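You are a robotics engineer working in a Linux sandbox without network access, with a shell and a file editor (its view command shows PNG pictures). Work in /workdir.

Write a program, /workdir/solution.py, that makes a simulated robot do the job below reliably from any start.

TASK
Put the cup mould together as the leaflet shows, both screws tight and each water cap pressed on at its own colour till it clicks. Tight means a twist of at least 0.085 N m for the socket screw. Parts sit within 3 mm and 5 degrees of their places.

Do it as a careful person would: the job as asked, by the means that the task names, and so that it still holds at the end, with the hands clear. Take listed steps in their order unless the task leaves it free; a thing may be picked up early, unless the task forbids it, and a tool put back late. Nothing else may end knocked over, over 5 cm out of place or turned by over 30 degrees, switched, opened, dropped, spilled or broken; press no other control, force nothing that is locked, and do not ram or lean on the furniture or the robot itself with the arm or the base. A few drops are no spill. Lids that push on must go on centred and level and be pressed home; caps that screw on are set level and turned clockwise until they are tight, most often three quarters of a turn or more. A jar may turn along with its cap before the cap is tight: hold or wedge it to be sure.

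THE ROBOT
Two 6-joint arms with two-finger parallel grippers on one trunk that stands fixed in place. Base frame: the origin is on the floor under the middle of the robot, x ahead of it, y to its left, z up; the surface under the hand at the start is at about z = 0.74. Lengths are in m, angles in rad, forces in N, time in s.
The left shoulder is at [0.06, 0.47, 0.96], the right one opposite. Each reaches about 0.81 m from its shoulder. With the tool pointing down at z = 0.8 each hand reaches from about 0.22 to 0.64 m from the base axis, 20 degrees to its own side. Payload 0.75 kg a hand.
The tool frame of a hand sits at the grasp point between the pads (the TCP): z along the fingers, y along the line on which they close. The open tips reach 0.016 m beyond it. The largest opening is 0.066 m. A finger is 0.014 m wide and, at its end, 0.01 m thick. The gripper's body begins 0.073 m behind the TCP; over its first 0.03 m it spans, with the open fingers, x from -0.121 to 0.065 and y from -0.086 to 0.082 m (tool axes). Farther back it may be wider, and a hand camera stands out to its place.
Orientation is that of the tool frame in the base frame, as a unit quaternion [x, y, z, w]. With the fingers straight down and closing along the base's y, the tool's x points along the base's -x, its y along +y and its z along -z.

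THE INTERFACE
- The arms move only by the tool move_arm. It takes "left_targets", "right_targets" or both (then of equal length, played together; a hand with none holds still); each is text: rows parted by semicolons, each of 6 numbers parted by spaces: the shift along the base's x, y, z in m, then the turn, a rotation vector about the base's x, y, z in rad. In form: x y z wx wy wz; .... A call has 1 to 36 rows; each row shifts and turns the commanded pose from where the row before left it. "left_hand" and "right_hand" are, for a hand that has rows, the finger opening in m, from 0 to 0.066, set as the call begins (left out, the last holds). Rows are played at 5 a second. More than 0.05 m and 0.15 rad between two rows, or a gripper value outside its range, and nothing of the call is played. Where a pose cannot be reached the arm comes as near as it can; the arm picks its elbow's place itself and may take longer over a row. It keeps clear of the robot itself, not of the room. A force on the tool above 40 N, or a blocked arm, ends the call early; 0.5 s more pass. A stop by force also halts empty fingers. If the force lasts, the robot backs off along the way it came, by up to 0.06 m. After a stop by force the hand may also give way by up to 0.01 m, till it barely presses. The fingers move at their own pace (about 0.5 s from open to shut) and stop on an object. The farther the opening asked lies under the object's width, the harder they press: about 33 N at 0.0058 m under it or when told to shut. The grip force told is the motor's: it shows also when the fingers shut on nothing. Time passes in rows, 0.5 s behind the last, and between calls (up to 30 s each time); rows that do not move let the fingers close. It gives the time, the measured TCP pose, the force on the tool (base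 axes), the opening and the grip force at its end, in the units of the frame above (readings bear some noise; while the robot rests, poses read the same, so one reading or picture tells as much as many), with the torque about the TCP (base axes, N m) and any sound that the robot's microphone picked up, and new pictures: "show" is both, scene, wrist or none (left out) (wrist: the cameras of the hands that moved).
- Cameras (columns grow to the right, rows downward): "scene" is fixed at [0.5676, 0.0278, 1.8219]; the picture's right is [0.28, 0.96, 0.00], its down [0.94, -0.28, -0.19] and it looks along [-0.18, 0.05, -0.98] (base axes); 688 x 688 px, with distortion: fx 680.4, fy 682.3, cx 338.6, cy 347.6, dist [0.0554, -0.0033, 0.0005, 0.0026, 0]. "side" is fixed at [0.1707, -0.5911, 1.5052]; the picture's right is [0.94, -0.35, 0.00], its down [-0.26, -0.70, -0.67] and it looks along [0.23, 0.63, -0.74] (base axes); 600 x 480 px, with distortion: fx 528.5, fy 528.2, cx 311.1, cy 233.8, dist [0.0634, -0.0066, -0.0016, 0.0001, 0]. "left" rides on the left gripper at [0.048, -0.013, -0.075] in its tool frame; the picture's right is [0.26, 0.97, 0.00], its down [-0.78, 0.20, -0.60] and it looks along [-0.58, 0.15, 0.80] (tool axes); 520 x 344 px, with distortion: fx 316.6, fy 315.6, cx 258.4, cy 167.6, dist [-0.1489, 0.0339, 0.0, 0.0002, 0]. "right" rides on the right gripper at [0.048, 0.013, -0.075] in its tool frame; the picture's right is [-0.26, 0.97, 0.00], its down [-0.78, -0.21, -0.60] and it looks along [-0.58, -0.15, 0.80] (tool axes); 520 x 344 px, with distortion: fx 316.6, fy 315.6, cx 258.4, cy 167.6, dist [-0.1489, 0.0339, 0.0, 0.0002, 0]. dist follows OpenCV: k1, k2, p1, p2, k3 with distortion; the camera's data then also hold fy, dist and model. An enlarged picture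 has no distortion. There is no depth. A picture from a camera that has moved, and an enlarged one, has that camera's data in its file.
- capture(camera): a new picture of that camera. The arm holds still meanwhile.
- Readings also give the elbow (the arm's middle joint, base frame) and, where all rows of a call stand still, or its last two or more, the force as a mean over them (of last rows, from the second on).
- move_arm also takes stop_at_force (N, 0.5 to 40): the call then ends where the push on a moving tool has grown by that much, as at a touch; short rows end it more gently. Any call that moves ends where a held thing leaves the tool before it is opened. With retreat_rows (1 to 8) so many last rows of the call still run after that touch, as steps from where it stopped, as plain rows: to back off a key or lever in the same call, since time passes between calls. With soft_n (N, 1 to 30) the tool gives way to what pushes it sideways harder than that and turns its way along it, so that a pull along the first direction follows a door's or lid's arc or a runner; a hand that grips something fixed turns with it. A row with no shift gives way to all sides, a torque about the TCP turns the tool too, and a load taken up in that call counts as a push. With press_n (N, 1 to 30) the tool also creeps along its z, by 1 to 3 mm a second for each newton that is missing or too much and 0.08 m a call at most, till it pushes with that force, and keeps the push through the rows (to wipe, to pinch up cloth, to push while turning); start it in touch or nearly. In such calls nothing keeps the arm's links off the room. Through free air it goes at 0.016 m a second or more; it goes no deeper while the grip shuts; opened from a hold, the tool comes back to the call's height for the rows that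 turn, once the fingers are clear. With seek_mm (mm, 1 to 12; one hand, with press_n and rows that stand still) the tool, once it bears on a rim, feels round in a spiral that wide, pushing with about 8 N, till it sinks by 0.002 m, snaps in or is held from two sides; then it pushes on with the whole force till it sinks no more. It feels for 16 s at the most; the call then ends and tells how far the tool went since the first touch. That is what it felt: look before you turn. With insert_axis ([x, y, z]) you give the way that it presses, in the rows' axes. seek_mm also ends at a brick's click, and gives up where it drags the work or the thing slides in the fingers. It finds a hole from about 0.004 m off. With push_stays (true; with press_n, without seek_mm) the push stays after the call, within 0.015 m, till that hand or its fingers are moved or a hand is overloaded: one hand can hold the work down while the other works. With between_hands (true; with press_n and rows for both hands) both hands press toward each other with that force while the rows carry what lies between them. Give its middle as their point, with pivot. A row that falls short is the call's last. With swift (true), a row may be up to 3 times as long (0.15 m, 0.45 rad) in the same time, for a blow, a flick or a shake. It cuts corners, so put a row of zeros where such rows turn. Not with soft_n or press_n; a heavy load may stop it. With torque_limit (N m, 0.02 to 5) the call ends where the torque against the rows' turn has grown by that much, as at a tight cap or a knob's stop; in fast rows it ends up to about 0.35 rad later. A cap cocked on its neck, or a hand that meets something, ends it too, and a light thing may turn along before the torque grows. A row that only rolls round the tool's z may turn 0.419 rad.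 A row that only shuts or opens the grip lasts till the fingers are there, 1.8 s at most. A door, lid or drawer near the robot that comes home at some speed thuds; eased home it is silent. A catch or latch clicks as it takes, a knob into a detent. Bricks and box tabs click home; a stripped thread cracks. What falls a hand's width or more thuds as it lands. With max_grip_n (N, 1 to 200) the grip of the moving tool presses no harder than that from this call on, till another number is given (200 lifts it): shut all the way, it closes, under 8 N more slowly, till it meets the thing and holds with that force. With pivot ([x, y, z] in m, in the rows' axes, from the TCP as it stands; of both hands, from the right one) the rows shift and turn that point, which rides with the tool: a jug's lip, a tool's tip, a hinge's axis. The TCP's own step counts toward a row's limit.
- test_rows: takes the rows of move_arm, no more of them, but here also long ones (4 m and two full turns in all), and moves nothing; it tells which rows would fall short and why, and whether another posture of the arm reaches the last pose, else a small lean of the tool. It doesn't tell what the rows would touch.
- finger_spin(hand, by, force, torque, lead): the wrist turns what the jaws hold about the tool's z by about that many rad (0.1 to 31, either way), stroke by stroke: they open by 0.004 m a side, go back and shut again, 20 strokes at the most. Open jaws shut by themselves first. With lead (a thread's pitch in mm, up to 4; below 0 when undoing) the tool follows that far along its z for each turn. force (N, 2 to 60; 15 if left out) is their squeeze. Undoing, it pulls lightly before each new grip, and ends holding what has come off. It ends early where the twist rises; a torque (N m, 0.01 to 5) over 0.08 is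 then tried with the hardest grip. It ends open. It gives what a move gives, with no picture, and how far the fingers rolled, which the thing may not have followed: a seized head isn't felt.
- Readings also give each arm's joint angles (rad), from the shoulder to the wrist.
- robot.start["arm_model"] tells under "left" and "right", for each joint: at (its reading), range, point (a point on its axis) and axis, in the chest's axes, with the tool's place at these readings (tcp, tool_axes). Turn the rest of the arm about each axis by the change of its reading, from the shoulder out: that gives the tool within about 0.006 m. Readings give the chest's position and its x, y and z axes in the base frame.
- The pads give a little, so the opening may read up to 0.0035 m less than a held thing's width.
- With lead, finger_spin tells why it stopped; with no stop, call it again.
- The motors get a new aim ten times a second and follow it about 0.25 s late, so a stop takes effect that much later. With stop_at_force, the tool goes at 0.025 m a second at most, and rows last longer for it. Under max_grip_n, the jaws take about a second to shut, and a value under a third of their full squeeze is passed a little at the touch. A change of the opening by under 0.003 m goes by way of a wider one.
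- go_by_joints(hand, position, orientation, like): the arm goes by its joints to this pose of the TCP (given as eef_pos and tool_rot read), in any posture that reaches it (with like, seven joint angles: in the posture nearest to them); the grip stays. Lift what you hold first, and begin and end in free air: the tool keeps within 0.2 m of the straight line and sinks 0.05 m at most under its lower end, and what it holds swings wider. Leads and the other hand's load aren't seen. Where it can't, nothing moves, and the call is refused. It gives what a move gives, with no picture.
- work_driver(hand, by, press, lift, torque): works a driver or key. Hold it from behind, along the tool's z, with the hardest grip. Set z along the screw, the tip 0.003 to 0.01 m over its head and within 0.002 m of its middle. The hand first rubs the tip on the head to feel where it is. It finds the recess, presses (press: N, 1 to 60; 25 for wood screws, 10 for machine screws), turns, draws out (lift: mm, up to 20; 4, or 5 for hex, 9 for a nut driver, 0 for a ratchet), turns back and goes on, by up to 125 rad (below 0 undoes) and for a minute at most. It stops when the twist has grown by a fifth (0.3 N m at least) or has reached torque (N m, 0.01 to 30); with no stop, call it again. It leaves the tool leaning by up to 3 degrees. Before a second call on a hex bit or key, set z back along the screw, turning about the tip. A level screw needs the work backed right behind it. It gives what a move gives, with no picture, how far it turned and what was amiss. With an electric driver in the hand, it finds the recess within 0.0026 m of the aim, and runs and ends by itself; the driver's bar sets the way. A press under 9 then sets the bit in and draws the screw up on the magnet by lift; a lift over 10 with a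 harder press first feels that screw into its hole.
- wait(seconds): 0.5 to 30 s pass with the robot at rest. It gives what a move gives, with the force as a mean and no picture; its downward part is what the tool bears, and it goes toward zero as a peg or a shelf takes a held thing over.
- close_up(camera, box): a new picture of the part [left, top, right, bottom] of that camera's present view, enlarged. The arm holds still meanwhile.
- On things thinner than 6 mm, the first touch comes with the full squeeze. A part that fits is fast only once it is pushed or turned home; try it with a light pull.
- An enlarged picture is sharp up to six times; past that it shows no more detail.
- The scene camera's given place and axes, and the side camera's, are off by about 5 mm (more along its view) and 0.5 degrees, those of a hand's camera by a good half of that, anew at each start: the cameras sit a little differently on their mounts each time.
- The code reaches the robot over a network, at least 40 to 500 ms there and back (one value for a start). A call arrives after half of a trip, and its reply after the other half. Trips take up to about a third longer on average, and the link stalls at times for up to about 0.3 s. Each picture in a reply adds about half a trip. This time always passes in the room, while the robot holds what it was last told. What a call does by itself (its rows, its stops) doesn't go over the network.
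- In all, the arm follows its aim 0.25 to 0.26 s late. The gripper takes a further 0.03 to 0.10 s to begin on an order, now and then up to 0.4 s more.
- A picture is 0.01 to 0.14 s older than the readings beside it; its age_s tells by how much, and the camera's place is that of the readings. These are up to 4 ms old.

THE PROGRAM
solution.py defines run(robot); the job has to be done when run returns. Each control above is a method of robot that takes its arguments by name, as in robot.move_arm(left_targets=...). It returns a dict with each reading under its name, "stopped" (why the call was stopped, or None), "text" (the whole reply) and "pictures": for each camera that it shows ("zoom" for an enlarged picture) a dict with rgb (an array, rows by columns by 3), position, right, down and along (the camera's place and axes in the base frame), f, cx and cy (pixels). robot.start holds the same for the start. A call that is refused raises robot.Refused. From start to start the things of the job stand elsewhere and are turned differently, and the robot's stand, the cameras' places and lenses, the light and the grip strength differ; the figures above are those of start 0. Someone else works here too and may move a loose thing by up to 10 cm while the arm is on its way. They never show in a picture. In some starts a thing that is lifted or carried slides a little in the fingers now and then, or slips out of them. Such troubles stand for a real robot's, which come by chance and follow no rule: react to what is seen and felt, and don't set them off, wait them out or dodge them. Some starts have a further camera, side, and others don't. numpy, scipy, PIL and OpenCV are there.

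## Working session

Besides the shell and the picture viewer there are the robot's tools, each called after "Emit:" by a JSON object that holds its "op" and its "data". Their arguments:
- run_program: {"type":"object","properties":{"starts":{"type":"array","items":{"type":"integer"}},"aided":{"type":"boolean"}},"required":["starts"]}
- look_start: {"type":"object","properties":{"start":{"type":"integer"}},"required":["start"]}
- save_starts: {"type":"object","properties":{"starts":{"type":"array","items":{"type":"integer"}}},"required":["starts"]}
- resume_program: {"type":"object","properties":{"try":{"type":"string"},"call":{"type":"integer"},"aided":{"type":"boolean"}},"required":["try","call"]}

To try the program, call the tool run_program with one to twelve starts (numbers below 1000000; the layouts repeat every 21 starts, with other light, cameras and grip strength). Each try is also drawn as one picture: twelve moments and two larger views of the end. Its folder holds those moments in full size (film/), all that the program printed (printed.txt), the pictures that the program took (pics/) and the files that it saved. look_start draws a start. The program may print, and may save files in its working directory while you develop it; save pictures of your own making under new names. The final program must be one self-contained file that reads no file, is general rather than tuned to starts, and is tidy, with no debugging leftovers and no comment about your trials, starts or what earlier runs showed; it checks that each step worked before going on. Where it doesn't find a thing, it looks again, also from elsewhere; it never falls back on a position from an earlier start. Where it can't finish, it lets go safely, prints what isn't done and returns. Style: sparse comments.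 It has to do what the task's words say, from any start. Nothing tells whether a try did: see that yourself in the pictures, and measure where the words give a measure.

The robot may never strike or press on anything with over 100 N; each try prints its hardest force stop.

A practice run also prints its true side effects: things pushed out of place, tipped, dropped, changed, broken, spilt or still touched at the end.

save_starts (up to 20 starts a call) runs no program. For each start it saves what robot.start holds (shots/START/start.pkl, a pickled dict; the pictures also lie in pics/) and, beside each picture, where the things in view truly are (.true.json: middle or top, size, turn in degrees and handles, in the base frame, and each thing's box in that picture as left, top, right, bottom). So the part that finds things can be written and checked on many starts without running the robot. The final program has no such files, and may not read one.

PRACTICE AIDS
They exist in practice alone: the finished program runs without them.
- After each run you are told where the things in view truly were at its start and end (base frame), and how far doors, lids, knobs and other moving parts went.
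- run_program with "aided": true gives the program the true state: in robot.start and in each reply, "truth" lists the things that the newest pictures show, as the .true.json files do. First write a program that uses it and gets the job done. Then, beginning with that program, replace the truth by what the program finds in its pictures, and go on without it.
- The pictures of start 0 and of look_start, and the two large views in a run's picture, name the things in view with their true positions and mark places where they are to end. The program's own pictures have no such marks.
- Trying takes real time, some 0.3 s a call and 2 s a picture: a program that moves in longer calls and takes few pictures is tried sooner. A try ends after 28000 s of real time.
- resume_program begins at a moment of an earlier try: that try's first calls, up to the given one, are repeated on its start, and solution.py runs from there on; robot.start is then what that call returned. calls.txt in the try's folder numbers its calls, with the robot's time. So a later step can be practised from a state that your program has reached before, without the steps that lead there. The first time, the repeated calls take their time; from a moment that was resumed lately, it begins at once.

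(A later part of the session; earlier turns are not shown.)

```bash
cd /workdir && cat src/world.py src/find.py src/parts.py
```

```text
PLATES = ("stripper", "cavity", "runner")
COUNT = {"stripper": 1, "cavity": 1, "runner": 1, "pillar": 2, "collar": 1, "ring": 2, "insert": 2, "core": 2,
         "red cap": 1, "blue cap": 1, "bush": 1, "screw": 2}
HALF_TURN = pose(rz(np.pi))
RACK_BEHIND = pose(p=(0, 0.137, 0))


class Thing:
    def __init__(self, kind, T):
        self.kind, self.T, self.solids = kind, T, SHAPES[kind]
        self.loose = kind in COUNT
        self.placed = False

    @property
    def body(self):
        return self.solids, self.T

    @property
    def middle(self):
        return apply(self.T, (self.solids[0].lo + self.solids[0].hi) / 2)


def gap(P, bodies, far=0.05):
    """How far each of the points lies from the nearest body, up to far."""
    out = np.full(P.shape[:-1], far)
    for solids, T in bodies:
        local = apply(inv(T), P)
        for s in solids:
            near = ((local > s.lo - far) & (local < s.hi + far)).all(-1)
            if near.any():
                out[near] = np.minimum(out[near], s.gap(local[near]))
    return out


def pose_of(view, bodies):
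    """The share of the bodies' edges that shows, and the first body's pose, when they are fitted as one."""
    T = bodies[0][1]
    D, share, _ = align(view, bodies, [], T[:3, 3], [0.01] * 5 + [0.03], (10, 8, 6, 4, 3, 2, 2))
    return share, D @ T


def colour_fits(kind, warm, red):
    if kind == "red cap":
        return red > 0.2 and red > 0.72 * warm
    if kind == "blue cap":
        return warm < -0.12
    if kind == "stripper":
        return warm < -0.04
    if kind in ("core", "collar"):
        return warm > 0.1 and red < 0.72 * warm
    return -0.08 < warm < (0.45 if kind == "ring" else 0.2)


class World:
    """What stands where. Its frame is the base frame, but for the scene camera's error along the table."""

    def __init__(self, robot):
        self.robot = robot
        self.things = []
        self.corrections = {}

    def bodies(self, *but):
        return [t.body for t in self.things if t not in but]

    def one(self, kind):
        return next(t for t in self.things if t.kind == kind)

    def missing(self):
        return [k for k, n in COUNT.items() if sum(t.kind == k for t in self.things) < n]

    def picture(self, camera, box=None, white=None):
        if box is None:
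            view = View(self.robot.capture(camera=camera)["pictures"][camera])
        else:
            view = View(self.robot.close_up(camera=camera, box=[int(b) for b in box])["pictures"]["zoom"])
        view.T = self.corrections.get(camera, np.eye(4)) @ view.T
        view.white = table_colour(view) if white is None else white
        return view

    def enlarge(self, camera, whole, uv, size):
        size = min(int(size), whole.w)
        extent = np.array([size, size * whole.h // whole.w])
        corner = np.clip(uv - extent / 2, 0, (whole.w, whole.h) - extent).astype(int)
        return self.picture(camera, [*corner, *(corner + extent)], whole.white)

    def mould_view(self, camera, whole, base):
        points = np.vstack([apply(base @ pose(p=(0, y, z)), SHAPES["base"][1].skin) for y, z in ((0, 0.06), (0.09, 0))])
        uv = whole.project(points)
        size = (np.ptp(uv, axis=0) * (1, whole.w / whole.h)).max()
        return self.enlarge(camera, whole, (uv.min(0) + uv.max(0)) / 2, size + 16)

    def tiles(self, camera, whole):
        """Enlarged pictures that cover the table."""
        uv = plan_view(whole, 0.02, 0.02)[0][2:-2, 3:-3].reshape(-1, 2)
        uv = uv[whole.within(uv)]
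        size = int(whole.w * 0.00062 / pixel_size(whole, self.one("base").middle))
        extent = np.array([size, size * whole.h // whole.w])
        counts = np.maximum(np.ceil((np.ptp(uv, axis=0) - 30) / (extent - 30)), 1).astype(int)
        us, vs = (np.linspace(a, b, n) for a, b, n in zip(uv.min(0) + extent / 2, uv.max(0) - extent / 2, counts))
        return [self.enlarge(camera, whole, np.array([u, v]), size) for u in us for v in vs
                if (np.abs(uv - (u, v)) < extent / 2 - 15).all(1).sum() > 6]

    def find_fixtures(self, camera):
        whole = self.picture(camera)
        for guess in flat_search(whole, SHAPES["base"][0], 3):
            view = self.mould_view(camera, whole, guess)
            share, seen = max((pose_of(view, [(SHAPES["base"], guess @ turn)]) for turn in (np.eye(4), HALF_TURN)),
                              key=first)
            if share > 0.55:
                break
        else:
            raise Trouble("the mould's base is not in sight")
        both = pose_of(view, [(SHAPES["base"], seen), (SHAPES["rack"], seen @ RACK_BEHIND)])
        if both[0] > 0.85 * share:
            seen = both[1]
        eye = view.T[:3, 3]
        place = eye + (seen[:3, 3] - eye) * (TABLE - eye[2]) / (seen[2, 3] - eye[2])
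        base = pose(rz(np.arctan2(seen[1, 0], seen[0, 0])), place)
        self.corrections[camera] = base @ inv(seen)
        for v in (whole, view):
            v.T = self.corrections[camera] @ v.T
        warm = tint(view, view.project(apply(base, [[(s * (NIPPLE[0] + 10) * MM, NIPPLE[1] * MM, 0.012) for s in (1, -1)]])))[0]
        self.red_side = 1 if warm[0, 0] > warm[0, 1] else -1
        self.things = [Thing("base", base), Thing("leaflet", find_leaflet(whole, base))]
        tiles = self.tiles(camera, whole)
        for kind, guesses in (("rack", [base @ RACK_BEHIND, *flat_search(whole, SHAPES["rack"][0], 2)]),
                              ("key", [find_key(whole)])):
            fits = [self.try_fit(tiles, kind, T @ turn) for T in guesses for turn in (np.eye(4), HALF_TURN)]
            self.things.append(Thing(kind, max(fits, key=first)[1]))
        return whole, tiles

    def try_fit(self, views, kind, T, others=()):
        """A score for such a thing near T, and the pose in which it fits best."""
        thing, others = Thing(kind, T), [*self.bodies(), *others]
        view = clearest(views, thing.middle)
        thing.T = slide(view, thing.solids, T, others)
        return self.score(view, thing, others), thing.T

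    def score(self, view, thing, others):
        score, sight, colour = match(view, thing.solids, thing.T, others)
        if thing.loose and not colour_fits(thing.kind, *colour):
            return 0.0
        return score * min(1.0, 0.5 + sight)

    def has_room(self, kind, T):
        if kind == "pillar" and np.linalg.norm(self.rack_holes() - T[:3, 3], axis=1).min() < 0.003:
            return all(np.linalg.norm(t.T[:3, 3] - T[:3, 3]) > 0.01 for t in self.things if t.kind == kind)
        return gap(apply(T, SHAPES[kind][0].skin), self.bodies()).min() > -0.0025

    def rack_holes(self):
        rack = self.one("rack")
        return apply(rack.T, [(x, y, 0.004) for x, y, d in rack.solids[0].holes if d > 0.012])

    def accept(self, views, guesses, least, others=()):
        """Takes in the best of the guesses, (kind, pose) pairs, for the things that are missing."""
        fits = [(*self.try_fit(views, kind, T, others), kind) for kind, T in guesses]
        for score, T, kind in sorted(fits, key=lambda f: -f[0]):
            if score > least and kind in self.missing() and self.has_room(kind, T):
                thing = Thing(kind, T)
                if self.score(clearest(views, thing.middle), thing, [*self.bodies(), *others]) > least:
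                    self.things.append(thing)

    def strange_spots(self, views, others):
        """Places on the table near which a picture shows edges that no known thing explains."""
        spots = np.array([(x, y, TABLE) for x in np.arange(*AREA[:, 0], 0.04) for y in np.arange(*AREA[:, 1], 0.04)])
        strange = {}
        for view in views:
            known = np.zeros((view.h, view.w), np.uint8)
            for solids, T in [*self.bodies(), *others]:
                for s in solids:
                    P = apply(inv(view.T) @ T, s.skin)
                    uv = view.pixels(P[(P[:, 2] > 0.01) & (np.hypot(P[:, 0], P[:, 1]) < 1.4 * P[:, 2])])
                    if len(uv) > 2:
                        cv2.fillConvexPoly(known, cv2.convexHull(uv.astype(np.int32)), 1)
            edges = (view.ridges(2).max(0) > 0.45) & (cv2.dilate(known, np.ones((9, 9))) == 0)
            strange[view] = cv2.distanceTransform((~edges).astype(np.uint8), cv2.DIST_L2, 3)
        for spot in spots:
            view = clearest(views, spot + 0.01 * UP)
            uv, reach = view.project(spot + 0.01 * UP), 0.036 / pixel_size(view, spot)
            if view.within(uv, -reach / 2) and view.sample(uv[None, None], strange[view])[0, 0] < reach:
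                yield spot

    def guesses(self, views, kind, poses, count):
        found = [cell_search(clearest(views, T[:3, 3] + 0.015 * UP), SHAPES[kind], T, 0.02) for T in poses]
        out = []
        for score, T in sorted(found, key=lambda f: -f[0]):
            if score > 0.4 and len(out) < count and self.has_room(kind, T):
                if all(np.abs(T - U).max() > 0.004 for _, U in out):
                    out.append((kind, T))
        return out

    def find_parts(self, whole, views, others=(), least=0.55):
        """Looks for the parts that are missing, standing on the table, in the rack or on the mould's base."""
        plates = [k for k in self.missing() if k in PLATES]
        self.accept(views, [(k, T) for k in plates for T in flat_search(whole, SHAPES[k][0], 4)], least, others)
        if "pillar" in self.missing():
            self.accept(views, [("pillar", pose(p=p)) for p in self.rack_holes()], least, others)
        ledge = apply(self.one("base").T, grid((X, 0.12, 0.04), (Y, 0.04, 0.04)) + 0.012 * UP)
        for on_table in (True, False):
            kinds = [k for k in self.missing() if k not in PLATES]
            spots = list(self.strange_spots(views, others)) if on_table and kinds else ledge
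            for group in ([k for k in kinds if k != "screw"], [k for k in kinds if k == "screw"]):
                poses = [pose(p=p) for p in spots]
                self.accept(views, [g for k in group for g in self.guesses(views, k, poses, 6)], least, others)

    def revise(self, whole, views, others=()):
        """Forgets the loose parts that do not show where they should, and looks for those that are missing."""
        for thing in [t for t in self.things if t.loose and not t.placed]:
            view, rest = clearest(views, thing.middle), [*self.bodies(thing), *others]
            if view.within(view.project(thing.middle), 10) and pixel_size(view, thing.middle) < 0.0013:
                T = slide(view, thing.solids, thing.T, rest)
                score, sight, _ = match(view, thing.solids, T, rest)
                log("   still there", thing.kind, round(score, 2), round(sight, 2), ((T - thing.T)[:2, 3] * 1e3).round(1))  #D
                if sight > 0.75 and score < 0.25:
                    self.things.remove(thing)
                elif sight > 0.75 and score > 0.6 and np.linalg.norm((T - thing.T)[:3, 3]) > 0.003:
                    thing.T = T
        if self.missing():
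            log("   looking for", self.missing())  #D
            self.find_parts(whole, views, others)
            log("   missing", self.missing())  #D

    def look_again(self, camera):
        whole = self.picture(camera)
        self.revise(whole, self.tiles(camera, whole))

    def look_with_hand(self, view, own_fingers):
        view.white = table_colour(view, [own_fingers, *self.bodies()])
        self.revise(view, [view], [own_fingers])


AREA = np.array([(0.16, -0.66), (0.84, 0.68)])
X, Y = np.eye(3)[:2]


def plan_view(view, height, step):
    """Where a grid of points at this height over the table lies in the picture, and the grid's x and y."""
    x, y = (np.arange(a, b, step) for a, b in AREA.T)
    return view.project(np.stack([*np.meshgrid(x, y), np.full((len(y), len(x)), TABLE + height)], -1)), x, y


def best_places(maps, x, y, points, channels, count):
    """Slides and turns a flat pattern over the maps; channels(yaw) tells which map each of its points reads."""
    step = x[1] - x[0]
    pad = int(np.abs(points[:, :2]).max() * 1.5 / step)
    maps = np.pad(maps, ((0, 0), (pad, pad), (pad, pad)))
    best, yaw = np.zeros((2, len(y), len(x)), np.float32)
    for a in np.radians(np.arange(-90, 90, 3)):
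        score = np.zeros_like(best)
        for (i, j, _), k in zip(np.round(points @ rz(a).T / step).astype(int) + pad, channels(a)):
            score += maps[k, j:j + len(y), i:i + len(x)]
        yaw[score > best] = a
        best = np.maximum(best, score)
    out = []
    for _ in range(count):
        j, i = np.unravel_index(best.argmax(), best.shape)
        out.append(pose(rz(yaw[j, i]), (x[i], y[j], TABLE)))
        cv2.circle(best, (int(i), int(j)), int(0.025 / step), 0, -1)
    return out


def flat_search(view, solid, count):
    """Likely poses, but for half a turn, of a flat-topped body on the table."""
    uv, x, y = plan_view(view, solid.hi[2], 0.002)
    E = np.vstack(solid.curves(UP, 0.006))
    E = E[E[:, 2] > solid.hi[2] - 1e-6]
    maps = ridge_maps(view.sample(uv), 2) * view.within(uv)
    return best_places(maps, x, y, E[:, :3], lambda a: direction_bins(E[:, 3:] @ rz(a + np.pi / 2).T), count)


def table_colour(view, hiding=()):
    points = grid((X, 0.2, 0.01), (Y, 0.6, 0.01)) + (0.47, 0, TABLE)
    uv = view.project(points)
    seen = view.within(uv) & ~hidden(points, view.T[:3, 3], hiding)
    return np.median(view.sample(uv[None], view.rgb)[0, seen] if seen.any() else view.rgb.reshape(-1, 3), 0) + 1.0


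def tint(view, uv):
    """How much warmer (red over blue) and redder (red over green) than the table the picture is there."""
    r, g, b = np.moveaxis((view.sample(uv, view.rgb) + 1.0) / view.white, -1, 0)
    return (r - b) / (r + b), (r - g) / (r + g)


def find_key(view):
    handle = SHAPES["key"][0]
    uv, x, y = plan_view(view, handle.hi[2] - 0.004, 0.002)
    warm, red = tint(view, uv)
    orange = (warm > 0.3) & (warm > 1.3 * red) & (red > 0.1) & view.within(uv)
    inside = grid((X, 0.037, 0.004), (Y, 0.005, 0.005))
    around = np.vstack([grid((X, 0.037, 0.004)) + s * 0.018 * Y for s in (1, -1)])
    maps = np.array([orange, -0.5 * orange], np.float32)
    return best_places(maps, x, y, np.vstack([inside, around]), lambda a: [0] * len(inside) + [1] * len(around), 1)[0]


def find_leaflet(view, base):
    """The sheet stands behind the mould, and is brighter than what lies around it."""
    sheet = SHAPES["leaflet"][0]
    E = np.vstack(sheet.curves(UP, 0.02))
    inward = np.cross(np.cross(*sheet.lines[:2, 1] - sheet.lines[:2, 0]), E[:, 3:])
    inward /= np.linalg.norm(inward, axis=1)[:, None]
    grey = np.log(view.rgb.mean(2, dtype=np.float32) + 10)
    shifts = grid((base[:3, 0], 0.16, 0.004), (base[:3, 1], 0.12, 0.004))
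    best = (-np.inf, None)
    for a in np.radians(np.arange(-30, 31, 2)):
        T = base @ pose(rz(a), 0.27 * Y)
        inner, outer = (view.project((apply(T, E[:, :3] + k * inward) + shifts[:, None]).astype(np.float32))
                        for k in (0.003, -0.015))
        score = (np.minimum(view.sample(inner, grey) - view.sample(outer, grey), 0.4) * view.within(outer)).sum(1)
        best = max(best, (score.max(), pose(p=shifts[score.argmax()]) @ T), key=lambda b: b[0])
    return best[1]


def clearest(views, point):
    """The view in which the point lies farthest from the border."""
    def room(view):
        uv = view.project(point)
        return min(*uv, *((view.w, view.h) - uv))
    return max(views, key=room)


def pixel_size(view, point):
    return np.linalg.norm(view.T[:3, 3] - point) / view.f[0]


def match(view, solids, T, others):
    """How well a body's edges show (0 to 1), how much of it is in sight, and its tint."""
    spacing = min(4.0, 0.003 / pixel_size(view, T[:3, 3]))
    E = outline(view, solids, T, others, spacing)
    if len(E) < 8:
        return 0.0, 0.0, (0.0, 0.0)
    sight = len(E) / len(outline(view, solids, T, (), spacing, -1e4))
    colour = [float(c.mean()) for c in tint(view, pixels_and_normals(view, E, T)[0][None])]
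    return float(shift_scores(view, E, T, np.zeros((1, 3)), 2)[0]), sight, colour


def cell_search(view, solids, T, half):
    """The best place for the body within half of T on its plane, and its score."""
    size = pixel_size(view, T[:3, 3])
    E = outline(view, solids, T, (), max(4.0, np.linalg.norm(solids[0].hi - solids[0].lo) / size / 12), -1e4)
    shifts = grid((X, half + size, 3 * size), (Y, half + size, 3 * size))
    scores = shift_scores(view, E, T, shifts, 4)
    return scores.max(), pose(p=shifts[scores.argmax()]) @ T


def slide(view, solids, T, others, reach=5):
    """The pose on its plane in which the body fits the picture best."""
    turn = 1e-6 if isinstance(solids[0], Turned) and T[2, 2] > 0.9 else 0.05
    spread = [0.004, 0.004, 1e-6, 1e-6, 1e-6, turn]
    return align(view, [(solids, T)], others, T[:3, 3], spread, (reach, 4, 3, 2, 2))[0] @ T
SCREW_HOLE = (57, 17)
NIPPLE = (112, -36)
MASS = {"stripper": 0.15, "cavity": 0.4, "runner": 0.25}
SHEET = [(-210, 0, 10), (210, 0, 10), (210, 145, 267), (-210, 145, 267)]
SHAPES = {
    "core": [Turned(solid((10.8, 0), (12, 1.2), (12, 20), (15, 20), (15, 30), (14, 30), (10.8, 52), (9, 54)))],
    "ring": [Turned([(16.5, 0), (17.9, 0), (19, 1.1), (19, 8.9), (17.9, 10), (16.5, 10), (15.4, 8.9), (15.4, 1.1),
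                     (16.5, 0)])],
    "pillar": [Turned(solid((4.5, 0), (6, 1.5), (6, 68), (4.5, 70)))],
    "insert": [Turned(solid((17.7, 0), (19, 1.3), (19, 27.3), (18.5, 27.8), (9, 27.8), (9, 38), (7.5, 40)))],
    "screw": [Turned(solid((2.3, 0), (3, 0.7), (3, 18), (5, 18), (5, 23.5), (4.5, 24)), [(2.8, 24)])],
    "bush": [Turned(solid((4.9, 0), (6, 1.1), (6, 13.5), (12, 13.5), (12, 24.3), (10.8, 25.5)), [(2.9, 25.5)])],
    "collar": [Turned([(13.6, 0), (22.8, 0), (24, 1.2), (24, 10.8), (22.8, 12), (13.6, 12), (12.4, 10.8), (12.4, 1.2),
                       (13.6, 0)])],
    **dict.fromkeys(("red cap", "blue cap"), [Turned(solid((10.9, 0), (10.9, 17.5), (9.5, 17.5), (9.5, 23.6), (6.5, 27)))]),
    "stripper": [slab(170, 52, 0, 10, pair(72, 0, 13.5) + pair(30, 0, 39.6))],
    "cavity": [slab(170, 52, 0, 28, pair(72, 0, 12.9) + pair(30, 0, 38.4) + pair(*SCREW_HOLE, 5.8))],
    "runner": [slab(170, 52, 0, 14, pair(72, 0, 12.8) + pair(30, 0, 19.3) + pair(*SCREW_HOLE, 6.7) + [(0, 0, 12.4)])],
    "base": [slab(180, 64, 12, 32, pair(72, 0, 12.4) + pair(30, 0, 24.4), foot=False),
             bevelled(269.6, 115.8, 0, 12.15, 1.1, [(s * NIPPLE[0], NIPPLE[1], 33.9) for s in (1, -1)]),
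             *[Turned(solid((4.45, 12), (4.45, 27), (3.4, 28)), at=(s * NIPPLE[0], NIPPLE[1], 0)) for s in (1, -1)],
             *[Turned(solid((4.55, 13.9), (2, 14)), at=(s * x, y, 0)) for s in (1, -1)
               for x, y in ((120, 44), (60, -47))]],
    "rack": [slab(230, 28, 2.5, 26, [(-100, 0, 13.8), (-55, 0, 13.8), (-10, 0, 13.6), (35, 0, 7.2), (75, 0, 7.2)],
                  foot=False), slab(254, 28, 0, 2.5, foot=False)],
    "key": [bevelled(80, 16, 98, 116, 2), slab(32, 32, 3, 45), slab(56, 32, 0, 3, marks=pair(21.4, 0, 7), foot=False),
            Turned(solid((2.7, 45), (2.7, 98)))],
    "leaflet": [Hull(SHEET + [(x, 150, 0) for x, _, _ in SHEET[:2]] + [(x, -4, 0) for x, _, _ in SHEET[:2]],
                     sides(SHEET))],
}


def fingers(opening, margin=0.0):
    """Both fingers in the tool frame; with a margin they only serve to hide things."""
    out = []
    for s in (1, -1):
        def rim(x0, x1, y0, y1, z):
            corners = ((x1 + margin, y0 - margin), (x0 - margin, y0 - margin), (x0 - margin, y1 + margin),
                       (x1 + margin, y1 + margin))
            return [np.array((x, s * (opening / MM / 2 + y), z)) for x, y in corners]
        tip, mid = rim(-0.9, 9.1, 0, 1.3, 15.3 + margin), rim(-19, 19.6, 4.7, 24.7, -38)
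        lines = [(a, a + (b - a) * k) for a, b, k in zip(tip, mid, (0.8, 1, 0.1, 0.6))] + [tip[:2]]
        out.append(Hull(tip + mid, lines))
        if margin:
            out.append(Hull(mid + rim(-25, 26, 5.5, 24, -44) + rim(-28, 29, 6, 24, -50) + rim(-28, 29, 6, 24, -58)
                            + rim(-22, 22, 6, 26, -75)))
    return out
```

```bash
cd /workdir && ls -lat runs | head -20 && cat dev/main.py dev/log.py dev/head.py && df -h /workdir /tmp | cat && du -sh runs shots my pics
```

```text
total 132
drwxr-xr-x  4 agent agent 4096 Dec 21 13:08 014_start0
drwxr-xr-x  4 agent agent 4096 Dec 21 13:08 014_start8
drwxr-xr-x  4 agent agent 4096 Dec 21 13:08 014_start2
drwxr-xr-x  4 agent agent 4096 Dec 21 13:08 014_start12
drwxr-xr-x 33 agent agent 4096 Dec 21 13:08 .
drwxr-xr-x  4 agent agent 4096 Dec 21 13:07 014_start4
drwxr-xr-x  4 agent agent 4096 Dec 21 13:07 014_start3
drwxr-xr-x  4 agent agent 4096 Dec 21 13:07 014_start1
drwxr-xr-x  4 agent agent 4096 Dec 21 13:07 014_start6
drwxr-xr-x 11 agent agent 4096 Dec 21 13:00 ..
drwxr-xr-x  4 agent agent 4096 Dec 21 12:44 013_start1
drwxr-xr-x  4 agent agent 4096 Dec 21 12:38 013_start6
drwxr-xr-x  4 agent agent 4096 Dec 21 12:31 013_start8
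drwxr-xr-x  4 agent agent 4096 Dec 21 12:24 013_start0
drwxr-xr-x  4 agent agent 4096 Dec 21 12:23 013_start2
drwxr-xr-x  4 agent agent 4096 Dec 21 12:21 013_start12
drwxr-xr-x  4 agent agent 4096 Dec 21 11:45 012_start2
drwxr-xr-x  4 agent agent 4096 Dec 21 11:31 011_start2
drwxr-xr-x  4 agent agent 4096 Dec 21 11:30 011_start6


def run(robot):
    LOGFILE.append(open("log.txt", "w"))
    robot = Counted(robot)
    try:
        job = Job(robot)
        WORLD.append(job.world)
        job.work()
    except Exception:
        traceback.print_exc(file=LOGFILE[0])
        NOTES.append(traceback.format_exc()[-300:])
    log("NOTE end")
    pickle.dump((LOG, SNAPS), open("log.pkl", "wb"))
    LOGFILE[0].close()
    print("\n".join(NOTES[-14:]))


import pickle, time, traceback
np.set_printoptions(precision=4, suppress=True, linewidth=200)
LOG, SNAPS, NOTES, WORLD = [], [], [], []
CALLS = [0, 0.0, time.time(), 0]
LOGFILE = []
def log(*a):
    head = f"[{CALLS[0]} p{CALLS[3]} {CALLS[1]:.0f}s {time.time() - CALLS[2]:.0f}r]"
    print(head, *a, flush=True, file=LOGFILE[0] if LOGFILE else None)
    if str(a[0]).startswith(("TROUBLE", "NOTE")):
        NOTES.append(head + " " + " ".join(map(str, a))[:110])
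def snapshot(arm):
    w = WORLD[0]
    SNAPS.append(dict(p=CALLS[3], side=arm.side, q=arm.q, errors=arm.errors.copy(), cov=arm.cov.copy(), mount=arm.mount, width=arm.width,
                      load=w.things.index(arm.load) if arm.load in w.things else None, grip=arm.grip, tool=arm.tool(),
                      things=[(t.kind, t.T.copy(), t.placed) for t in w.things], corrections=dict(w.corrections)))
class Counted:
    def __init__(s, robot):
        s.robot, s.start, s.Refused = robot, robot.start, robot.Refused
        s.seen = {}
    def __getattr__(s, name):
        def f(**k):
            CALLS[0] += 1
            r = getattr(s.robot, name)(**k)
            CALLS[1] = r.get("t", CALLS[1])
            CALLS[3] += bool(r.get("pictures"))
            if name not in ("capture", "close_up"):
                odd = [l for l in r["text"].split("\n") if not l.startswith(("t:", "left_", "right_", "chest", "stops so far")) and "joints allow" not in l]
                if odd: log("      TEXT", " | ".join(odd)[:300])
            for x in r.get("truth") or []:
                if "screw" in x["name"] and x["foot_top_z"][0] > 0.8:
                    key = tuple(np.round(x["centre"][:2], 2)); val = (x["foot_top_z"], x.get("yaw"))
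                    if s.seen.get(key) != val and x["foot_top_z"][0] < 0.815: s.seen[key] = val; log("      TRUTH", x)
            return r
        return f
from collections import namedtuple
from functools import lru_cache
from itertools import combinations, product

import cv2
import numpy as np
from scipy.ndimage import map_coordinates
from scipy.spatial import ConvexHull
from scipy.spatial.transform import Rotation
Filesystem      Size  Used Avail Use% Mounted on
/dev/vda        252G  2.5G   79G   3% /
/dev/vda        252G  2.5G   79G   3% /
750M	runs
93M	shots
197M	my
4.0K	pics
```

```bash
cd /workdir && for d in runs/014_*; do echo "== $d"; ls -la $d $d/* | head -30; done 2>&1 | head -80; tail -5 runs/014_start6/log.txt runs/014_start6/printed.txt runs/014_start6/calls.txt
```

```text
== runs/014_start0
-rw-r--r-- 1 agent agent    28 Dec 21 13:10 runs/014_start0/log.txt
-rw-r--r-- 1 agent agent     0 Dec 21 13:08 runs/014_start0/printed.txt
-rw-r--r-- 1 agent agent 96879 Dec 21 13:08 runs/014_start0/solution.py

runs/014_start0:
total 116
drwxr-xr-x  4 agent agent  4096 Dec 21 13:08 .
drwxr-xr-x 33 agent agent  4096 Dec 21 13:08 ..
drwxr-xr-x  2 agent agent  4096 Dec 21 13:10 .link
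-rw-r--r--  1 agent agent    28 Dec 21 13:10 log.txt
drwxr-xr-x  2 agent agent  4096 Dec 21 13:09 pics
-rw-r--r--  1 agent agent     0 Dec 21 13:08 printed.txt
-rw-r--r--  1 agent agent 96879 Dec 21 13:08 solution.py

runs/014_start0/pics:
total 5588
drwxr-xr-x 2 agent agent   4096 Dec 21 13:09 .
drwxr-xr-x 4 agent agent   4096 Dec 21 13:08 ..
-rw-r--r-- 1 agent agent    272 Jan  1  1970 000_left.json
-rw-r--r-- 1 agent agent 235789 Jan  1  1970 000_left.png
-rw-r--r-- 1 agent agent    274 Jan  1  1970 000_right.json
-rw-r--r-- 1 agent agent 221786 Jan  1  1970 000_right.png
-rw-r--r-- 1 agent agent    275 Jan  1  1970 000_scene.json
-rw-r--r-- 1 agent agent 576673 Jan  1  1970 000_scene.png
-rw-r--r-- 1 agent agent    276 Jan  1  1970 000_side.json
-rw-r--r-- 1 agent agent 379573 Jan  1  1970 000_side.png
-rw-r--r-- 1 agent agent    275 Jan  1  1970 006_scene.json
-rw-r--r-- 1 agent agent 559561 Jan  1  1970 006_scene.png
-rw-r--r-- 1 agent agent    197 Jan  1  1970 007_zoom.json
-rw-r--r-- 1 agent agent 535150 Jan  1  1970 007_zoom.png
== runs/014_start1
-rw-r--r-- 1 agent agent  2309 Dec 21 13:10 runs/014_start1/log.txt
-rw-r--r-- 1 agent agent     0 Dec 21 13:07 runs/014_start1/printed.txt
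-rw-r--r-- 1 agent agent 96879 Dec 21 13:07 runs/014_start1/solution.py

runs/014_start1:
total 116
drwxr-xr-x  4 agent agent  4096 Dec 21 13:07 .
drwxr-xr-x 33 agent agent  4096 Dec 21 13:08 ..
drwxr-xr-x  2 agent agent  4096 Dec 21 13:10 .link
-rw-r--r--  1 agent agent  2309 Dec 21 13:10 log.txt
drwxr-xr-x  2 agent agent  4096 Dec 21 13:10 pics
-rw-r--r--  1 agent agent     0 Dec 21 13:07 printed.txt
-rw-r--r--  1 agent agent 96879 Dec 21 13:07 solution.py

runs/014_start1/pics:
total 9992
drwxr-xr-x 2 agent agent   4096 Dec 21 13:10 .
drwxr-xr-x 4 agent agent   4096 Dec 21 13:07 ..
-rw-r--r-- 1 agent agent    270 Jan  1  1970 000_left.json
-rw-r--r-- 1 agent agent 222705 Jan  1  1970 000_left.png
-rw-r--r-- 1 agent agent    274 Jan  1  1970 000_right.json
-rw-r--r-- 1 agent agent 241005 Jan  1  1970 000_right.png
-rw-r--r-- 1 agent agent    274 Jan  1  1970 000_scene.json
-rw-r--r-- 1 agent agent 604207 Jan  1  1970 000_scene.png
-rw-r--r-- 1 agent agent    276 Jan  1  1970 000_side.json
-rw-r--r-- 1 agent agent 394364 Jan  1  1970 000_side.png
-rw-r--r-- 1 agent agent    274 Jan  1  1970 005_scene.json
-rw-r--r-- 1 agent agent 589898 Jan  1  1970 005_scene.png
-rw-r--r-- 1 agent agent    197 Jan  1  1970 006_zoom.json
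-rw-r--r-- 1 agent agent 541734 Jan  1  1970 006_zoom.png
== runs/014_start12
-rw-r--r-- 1 agent agent    27 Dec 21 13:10 runs/014_start12/log.txt
-rw-r--r-- 1 agent agent     0 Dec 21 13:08 runs/014_start12/printed.txt
-rw-r--r-- 1 agent agent 96879 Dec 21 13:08 runs/014_start12/solution.py

runs/014_start12:
total 116
drwxr-xr-x  4 agent agent  4096 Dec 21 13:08 .
drwxr-xr-x 33 agent agent  4096 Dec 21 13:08 ..
drwxr-xr-x  2 agent agent  4096 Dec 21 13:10 .link
-rw-r--r--  1 agent agent    27 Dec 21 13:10 log.txt
drwxr-xr-x  2 agent agent  4096 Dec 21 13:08 pics
-rw-r--r--  1 agent agent     0 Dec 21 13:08 printed.txt
-rw-r--r--  1 agent agent 96879 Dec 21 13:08 solution.py

runs/014_start12/pics:
total 5164
drwxr-xr-x 2 agent agent   4096 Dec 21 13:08 .tail: option used in invalid context -- 5
```

```bash
cd /workdir && for d in runs/014_*; do echo "== $d"; tail -n 4 $d/log.txt | cut -c1-200; done; ps aux --sort=-%cpu | head -8 | cut -c1-200; free -m
```

```text
== runs/014_start0
[11 p8 16s 110r] missing []
== runs/014_start1
[26 p19 65s 150r]    still there bush 0.63 1.0 [-1.7  0.8]
[26 p19 65s 150r]    still there insert 0.61 0.64 [-0.8  1.5]
[26 p19 65s 150r]    still there red cap 0.65 1.0 [-0.9  0.9]
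[26 p19 65s 150r]    still there blue cap 0.67 0.9 [-1.1  0.7]
== runs/014_start12
[8 p6 11s 109r] missing []
== runs/014_start2
[10 p8 15s 109r] missing []
== runs/014_start3
[23 p16 71s 151r]    still there screw 0.52 1.0 [ 0.6 -0.8]
[23 p16 71s 151r]    still there cavity 0.73 0.81 [-0.7  0.8]
[23 p16 71s 151r]    still there collar 0.78 1.0 [0.1 0.8]
[23 p16 71s 151r]    still there red cap 0.69 1.0 [ 0.7 -0.1]
== runs/014_start4
[20 p13 63s 138r]    still there bush 0.56 0.97 [0.5 0.2]
[20 p13 63s 138r]    still there insert 0.61 1.0 [-1.2  0.8]
[20 p13 63s 138r]    still there red cap 0.68 1.0 [-0.4  0.2]
[20 p13 63s 138r]    still there bush 0.66 0.98 [-1.3  1.4]
== runs/014_start6
[23 p16 65s 146r]    still there blue cap 0.6 1.0 [ 1.  -0.3]
[23 p16 65s 146r]    still there red cap 0.0 0.0 [0. 0.]
[23 p16 65s 146r]    still there insert 0.64 0.39 [0.2 0.3]
[23 p16 65s 146r]    still there screw 0.46 1.0 [-0.9 -0.4]
== runs/014_start8
[12 p10 14s 111r] missing []
USER       PID %CPU %MEM    VSZ   RSS TTY      STAT START   TIME COMMAND
root      4842  0.2  0.0      0     0 ?        I    13:04   0:00 [kdamond.0]
root         1  0.1  0.2  63096 12028 ?        S<Ll 09:13   0:27 /process_api --firecracker-init --addr 0.0.0.0:2024 --max-ws-buffer-size 32768 --block-local-connections --log-vsock-port 5002 --contro
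root        41  0.0  0.0      0     0 ?        SN   09:13   0:05 [khugepaged]
root      3982  0.0  0.0      0     0 ?        I    12:18   0:00 [kworker/0:2-cgroup_pidlist_destroy]
root       438  0.0  0.0   5544  1092 ?        Sl   09:14   0:03 line_io_tools/binary_backend --uid 1000 --gid 1000 --startup-timeout 60 --env {"AWS_CA_BUNDLE": "/etc/ssl/certs/ca-certificates.crt", "
root      3719  0.0  0.0      0     0 ?        I    11:57   0:00 [kworker/1:1-events]
               total        used        free      shared  buff/cache   available
Mem:            3987         338        3588          13         281        3648
Swap:              0           0           0
```

```bash
cd /workdir && cat > dev/memwatch.sh <<'E'
#!/bin/bash
while true; do echo "$(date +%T) $(free -m | awk '/Mem/{print $3, $7}') $(ps -eo rss,cmd --sort=-rss | grep -v memwatch | head -4 | tail -3 | awk '{printf "%d ", $1/1024}')"; sleep 5; done
E
chmod +x dev/memwatch.sh; (setsid nohup dev/memwatch.sh > my/mem.txt 2>&1 &) ; sleep 1; cat my/mem.txt
```

```text
bash: line 160: setsid: command not found
```

Emit:
{"op": "run_program", "data": {"starts": [6,2,1,0]}}

```text
start 6: the program ran to its end; ended at 1784 s after 1002 calls; force stops 1, the hardest at 40 N; side effects: none; picture: runs/015_start6/film.png
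truly, at the start (base frame, m): blue stripper plate middle [0.363, 0.371, 0.745], turned -130.0 degrees; thick cavity plate middle [0.485, 0.408, 0.754], turned -86.0 degrees; black runner plate middle [0.595, 0.367, 0.747], turned 83.0 degrees; guide pillar middle [0.597, 0.18, 0.779], turned -90.0 degrees; copper core middle [0.42, -0.338, 0.767], turned -47.0 degrees; brass stripper ring middle [0.549, -0.007, 0.745], turned -61.0 degrees; steel cavity insert middle [0.301, -0.065, 0.76], turned -18.0 degrees; guide pillar middle [0.597, 0.135, 0.779], turned -90.0 degrees; copper core middle [0.502, -0.098, 0.767], turned 172.0 degrees; brass stripper ring middle [0.479, -0.198, 0.745], turned 115.0 degrees; steel cavity insert middle [0.369, 0.176, 0.76], turned -25.0 degrees; sprue bush middle [0.4, 0.309, 0.753], turned 27.0 degrees; wide locating ring middle [0.4, -0.101, 0.746], turned -160.0 degrees; socket screw middle [0.55, 0.106, 0.752], turned 33.0 degrees; socket screw middle [0.641, 0.064, 0.752], turned 163.0 degrees; blue water cap middle [0.482, 0.238, 0.753], turned 68.0 degrees
truly, at the end (base frame, m): blue stripper plate middle [0.46, 0.081, 0.777], turned 90.0 degrees; thick cavity plate middle [0.459, 0.081, 0.796], turned -90.0 degrees; black runner plate middle [0.459, 0.081, 0.817], turned 89.0 degrees; guide pillar middle [0.459, 0.009, 0.787], turned -124.0 degrees; copper core middle [0.46, 0.11, 0.779], turned -70.0 degrees; brass stripper ring middle [0.459, 0.111, 0.777], turned -49.0 degrees; steel cavity insert middle [0.46, 0.051, 0.802], turned 2.0 degrees; guide pillar middle [0.46, 0.153, 0.787], turned -101.0 degrees; copper core middle [0.46, 0.05, 0.779], turned 178.0 degrees; brass stripper ring middle [0.46, 0.05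, 0.777], turned 101.0 degrees; steel cavity insert middle [0.46, 0.111, 0.802], turned -15.0 degrees; sprue bush middle [0.46, 0.081, 0.823], turned 8.0 degrees; wide locating ring middle [0.46, 0.081, 0.83], turned -149.0 degrees; socket screw middle [0.442, 0.138, 0.818], turned 24.0 degrees; socket screw middle [0.476, 0.024, 0.818], turned 104.0 degrees; blue water cap middle [0.424, 0.192, 0.766], turned 83.0 degrees
[216 p73 432s 543r] NOTE slow fit pillar 3
[366 p112 673s 919r] TROUBLE the left arm was stopped: stopped in row 17 (left hand): the held thing left the tool; the commanded p
[472 p139 848s 1241r] TROUBLE the left arm was stopped: stopped in row 1 (left hand): the force on the tool passed its limit at 40 N
[646 p158 1166s 1867r] NOTE screw 0.1 0.0 [False, True, False, False, False, True, False, False, True, False]
[856 p182 1536s 2519r] NOTE screw 0.0 15.0 [False, False, False, False, False, False, False, False, False, False]
[1002 p227 1784s 2865r] NOTE end

start 2: the program ran to its end; ended at 2277 s after 1198 calls; force stops 6, the hardest at 40 N; side effects: none; picture: runs/015_start2/film.png
truly, at the start (base frame, m): blue stripper plate middle [0.28, 0.188, 0.745], turned -126.0 degrees; thick cavity plate middle [0.395, 0.244, 0.754], turned -90.0 degrees; black runner plate middle [0.523, 0.18, 0.747], turned 91.0 degrees; guide pillar middle [0.547, 0.03, 0.779], turned -90.0 degrees; copper core middle [0.568, -0.422, 0.767], turned -38.0 degrees; brass stripper ring middle [0.305, -0.435, 0.745], turned 146.0 degrees; steel cavity insert middle [0.299, -0.175, 0.76], turned 26.0 degrees; guide pillar middle [0.547, -0.015, 0.779], turned -90.0 degrees; copper core middle [0.486, -0.08, 0.767], turned -149.0 degrees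; brass stripper ring middle [0.611, -0.106, 0.745], turned 89.0 degrees; steel cavity insert middle [0.291, -0.35, 0.76], turned 79.0 degrees; sprue bush middle [0.378, -0.296, 0.753], turned -166.0 degrees; wide locating ring middle [0.476, -0.477, 0.746], turned -97.0 degrees; socket screw middle [0.441, -0.24, 0.752], turned -78.0 degrees; socket screw middle [0.499, -0.283, 0.752], turned -34.0 degrees; blue water cap middle [0.276, 0.046, 0.753], turned 91.0 degrees
truly, at the end (base frame, m): blue stripper plate middle [0.41, -0.07, 0.777], turned -90.0 degrees; thick cavity plate middle [0.41, -0.071, 0.796], turned -91.0 degrees; black runner plate middle [0.411, -0.071, 0.817], turned 89.0 degrees; guide pillar middle [0.411, 0.001, 0.787], turned -102.0 degrees; copper core middle [0.41, -0.1, 0.779], turned 30.0 degrees; brass stripper ring middle [0.41, -0.1, 0.777], turned -176.0 degrees; steel cavity insert middle [0.411, -0.04, 0.802], turned 44.0 degrees; guide pillar middle [0.41, -0.143, 0.787], turned -79.0 degrees; copper core middle [0.41, -0.04, 0.779], turned -133.0 degrees; brass stripper ring middle [0.41, -0.04, 0.777], turned 111.0 degrees; steel cavity insert middle [0.41, -0.101, 0.802], turned 104.0 degrees; sprue bush middle [0.378, -0.296, 0.753], turned -166.0 degrees; wide locating ring middle [0.476, -0.477, 0.746], turned -97.0 degrees; socket screw middle [0.426, -0.128, 0.818], turned -110.0 degrees; socket screw middle [0.394, -0.014, 0.822], turned 29.0 degrees; blue water cap middle [0.276, 0.046, 0.753], turned 91.0 degrees
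[33 p19 127s 178r] TROUBLE the core is not where it was
[319 p100 621s 816r] NOTE slow fit insert 3
[435 p136 839s 1181r] NOTE slow fit screw 9
[633 p166 1209s 1970r] TROUBLE the right arm was stopped: stopped in row 1 (right hand): the force on the tool passed its limit at 40
[713 p175 1365s 2240r] TROUBLE the right arm was stopped: stopped in row 1 (right hand): the force on the tool passed its limit at 40
[730 p177 1392s 2283r] TROUBLE the right arm was stopped: stopped in row 1 (right hand): the force on the tool passed its limit at 40
[855 p191 1641s 2691r] TROUBLE the right arm was stopped: stopped in row 1 (right hand): the force on the tool passed its limit at 40
[1178 p227 2235s 3657r] TROUBLE the right arm was stopped: stopped in row 1 (right hand): the force on the tool passed its limit at 40
[1195 p229 2266s 3715r] TROUBLE the right arm was stopped: stopped in row 1 (right hand): the force on the tool passed its limit at 40
[1195 p229 2266s 3715r] NOTE gave up: the right arm was stopped: stopped in row 1 (right hand): the force on the tool passed its limit
[1198 p229 2277s 3725r] NOTE end

start 1: the program ran to its end; ended at 1000 s after 561 calls; force stops 0; side effects: none; picture: runs/015_start1/film.png
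truly, at the start (base frame, m): blue stripper plate middle [0.345, 0.286, 0.745], turned 112.0 degrees; thick cavity plate middle [0.455, 0.277, 0.754], turned -87.0 degrees; black runner plate middle [0.641, 0.253, 0.747], turned -175.0 degrees; guide pillar middle [0.597, 0.08, 0.779], turned -90.0 degrees; copper core middle [0.505, -0.32, 0.767], turned 17.0 degrees; brass stripper ring middle [0.368, -0.195, 0.745], turned -41.0 degrees; steel cavity insert middle [0.355, -0.099, 0.76], turned 5.0 degrees; guide pillar middle [0.597, 0.035, 0.779], turned -90.0 degrees; copper core middle [0.532, -0.013, 0.767], turned 39.0 degrees; brass stripper ring middle [0.395, -0.274, 0.745], turned -132.0 degrees; steel cavity insert middle [0.248, -0.125, 0.76], turned 113.0 degrees; sprue bush middle [0.375, 0.006, 0.753], turned -82.0 degrees; wide locating ring middle [0.546, 0.085, 0.746], turned -7.0 degrees; socket screw middle [0.66, -0.078, 0.752], turned -9.0 degrees; socket screw middle [0.541, -0.243, 0.752], turned -16.0 degrees; blue water cap middle [0.383, 0.115, 0.753], turned 118.0 degrees
truly, at the end (base frame, m): blue stripper plate middle [0.46, -0.019, 0.777], turned -90.0 degrees; thick cavity plate middle [0.459, -0.02, 0.796], turned -91.0 degrees; black runner plate middle [0.459, -0.02, 0.817], turned 89.0 degrees; guide pillar middle [0.46, 0.052, 0.787], turned -124.0 degrees; copper core middle [0.46, -0.05, 0.779], turned 55.0 degrees; brass stripper ring middle [0.46, 0.01, 0.777], turned 6.0 degrees; steel cavity insert middle [0.459, -0.049, 0.802], turned 15.0 degrees; guide pillar middle [0.459, -0.092, 0.787], turned -124.0 degrees; copper core middle [0.46, 0.01, 0.779], turned 21.0 degrees; brass stripper ring middle [0.459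, -0.05, 0.777], turned -117.0 degrees; steel cavity insert middle [0.459, 0.011, 0.802], turned 136.0 degrees; sprue bush middle [0.375, 0.006, 0.753], turned -82.0 degrees; wide locating ring middle [0.546, 0.085, 0.746], turned -7.0 degrees; socket screw middle [0.653, -0.096, 0.744], turned 172.0 degrees; socket screw middle [0.476, -0.077, 0.822], turned 14.0 degrees; blue water cap middle [0.383, 0.115, 0.753], turned 118.0 degrees
[78 p37 182s 261r] NOTE slow fit core 4
[178 p64 369s 466r] TROUBLE the left arm was stopped: stopped in row 15 (left hand): the held thing left the tool; the commanded p
[249 p85 474s 585r] NOTE slow fit pillar 3
[403 p131 717s 986r] NOTE slow fit runner 4
[420 p134 752s 1021r] TROUBLE the fingers missed the screw
[457 p145 814s 1111r] TROUBLE the screw is not where it was
[483 p162 861s 1179r] TROUBLE the screw is not where it was
[508 p179 904s 1249r] TROUBLE the screw is not where it was
[533 p196 946s 1316r] TROUBLE the screw is not where it was
[558 p213 988s 1375r] TROUBLE the screw is not where it was
[558 p213 988s 1375r] NOTE gave up: the screw is not where it was
[561 p213 1000s 1382r] NOTE end

start 0: the program ran to its end; ended at 1885 s after 1020 calls; force stops 0; side effects: none; picture: runs/015_start0/film.png
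truly, at the start (base frame, m): blue stripper plate middle [0.368, 0.351, 0.745], turned -122.0 degrees; thick cavity plate middle [0.489, 0.409, 0.754], turned 83.0 degrees; black runner plate middle [0.637, 0.32, 0.747], turned -10.0 degrees; guide pillar middle [0.597, 0.13, 0.779], turned -90.0 degrees; copper core middle [0.644, -0.021, 0.767], turned -69.0 degrees; brass stripper ring middle [0.417, -0.334, 0.745], turned -136.0 degrees; steel cavity insert middle [0.394, -0.19, 0.76], turned -135.0 degrees; guide pillar middle [0.597, 0.085, 0.779], turned -90.0 degrees; copper core middle [0.505, -0.291, 0.767], turned -154.0 degrees; brass stripper ring middle [0.35, -0.086, 0.745], turned -11.0 degrees; steel cavity insert middle [0.285, 0.012, 0.76], turned -11.0 degrees; sprue bush middle [0.436, 0.209, 0.753], turned 20.0 degrees; wide locating ring middle [0.363, 0.005, 0.746], turned 148.0 degrees; socket screw middle [0.578, 0.049, 0.752], turned -61.0 degrees; socket screw middle [0.55, 0.013, 0.752], turned -140.0 degrees; blue water cap middle [0.295, 0.174, 0.753], turned 72.0 degrees
truly, at the end (base frame, m): blue stripper plate middle [0.46, 0.03, 0.777], turned 90.0 degrees; thick cavity plate middle [0.459, 0.031, 0.796], turned 90.0 degrees; black runner plate middle [0.459, 0.031, 0.817], turned -90.0 degrees; guide pillar middle [0.46, 0.103, 0.787], turned -101.0 degrees; copper core middle [0.459, 0.061, 0.779], turned -79.0 degrees; brass stripper ring middle [0.46, 0.0, 0.777], turned -53.0 degrees; steel cavity insert middle [0.459, 0.0, 0.802], turned -105.0 degrees; guide pillar middle [0.459, -0.041, 0.787], turned -124.0 degrees; copper core middle [0.46, 0.0, 0.779], turned -124.0 degrees; brass stripper ring middle [0.459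, 0.06, 0.777], turned 5.0 degrees; steel cavity insert middle [0.459, 0.061, 0.802], turned 10.0 degrees; sprue bush middle [0.46, 0.031, 0.823], turned 8.0 degrees; wide locating ring middle [0.459, 0.031, 0.83], turned 153.0 degrees; socket screw middle [0.442, 0.088, 0.818], turned -96.0 degrees; socket screw middle [0.476, -0.026, 0.818], turned 158.0 degrees; blue water cap middle [0.424, 0.142, 0.766], turned 75.0 degrees
[180 p61 381s 482r] TROUBLE the pillar is not where it was
[224 p75 456s 563r] NOTE slow fit pillar 3
[482 p149 903s 1333r] NOTE slow fit screw 6
[697 p173 1276s 1984r] NOTE screw 0.0 15.0 [False, False, False, False, False, True, True, True, False, False]
[873 p193 1618s 2638r] NOTE screw 0.0 0.0 [True, False, False, False, False, True, True, False, True, False]
[1020 p239 1885s 2916r] NOTE end
```

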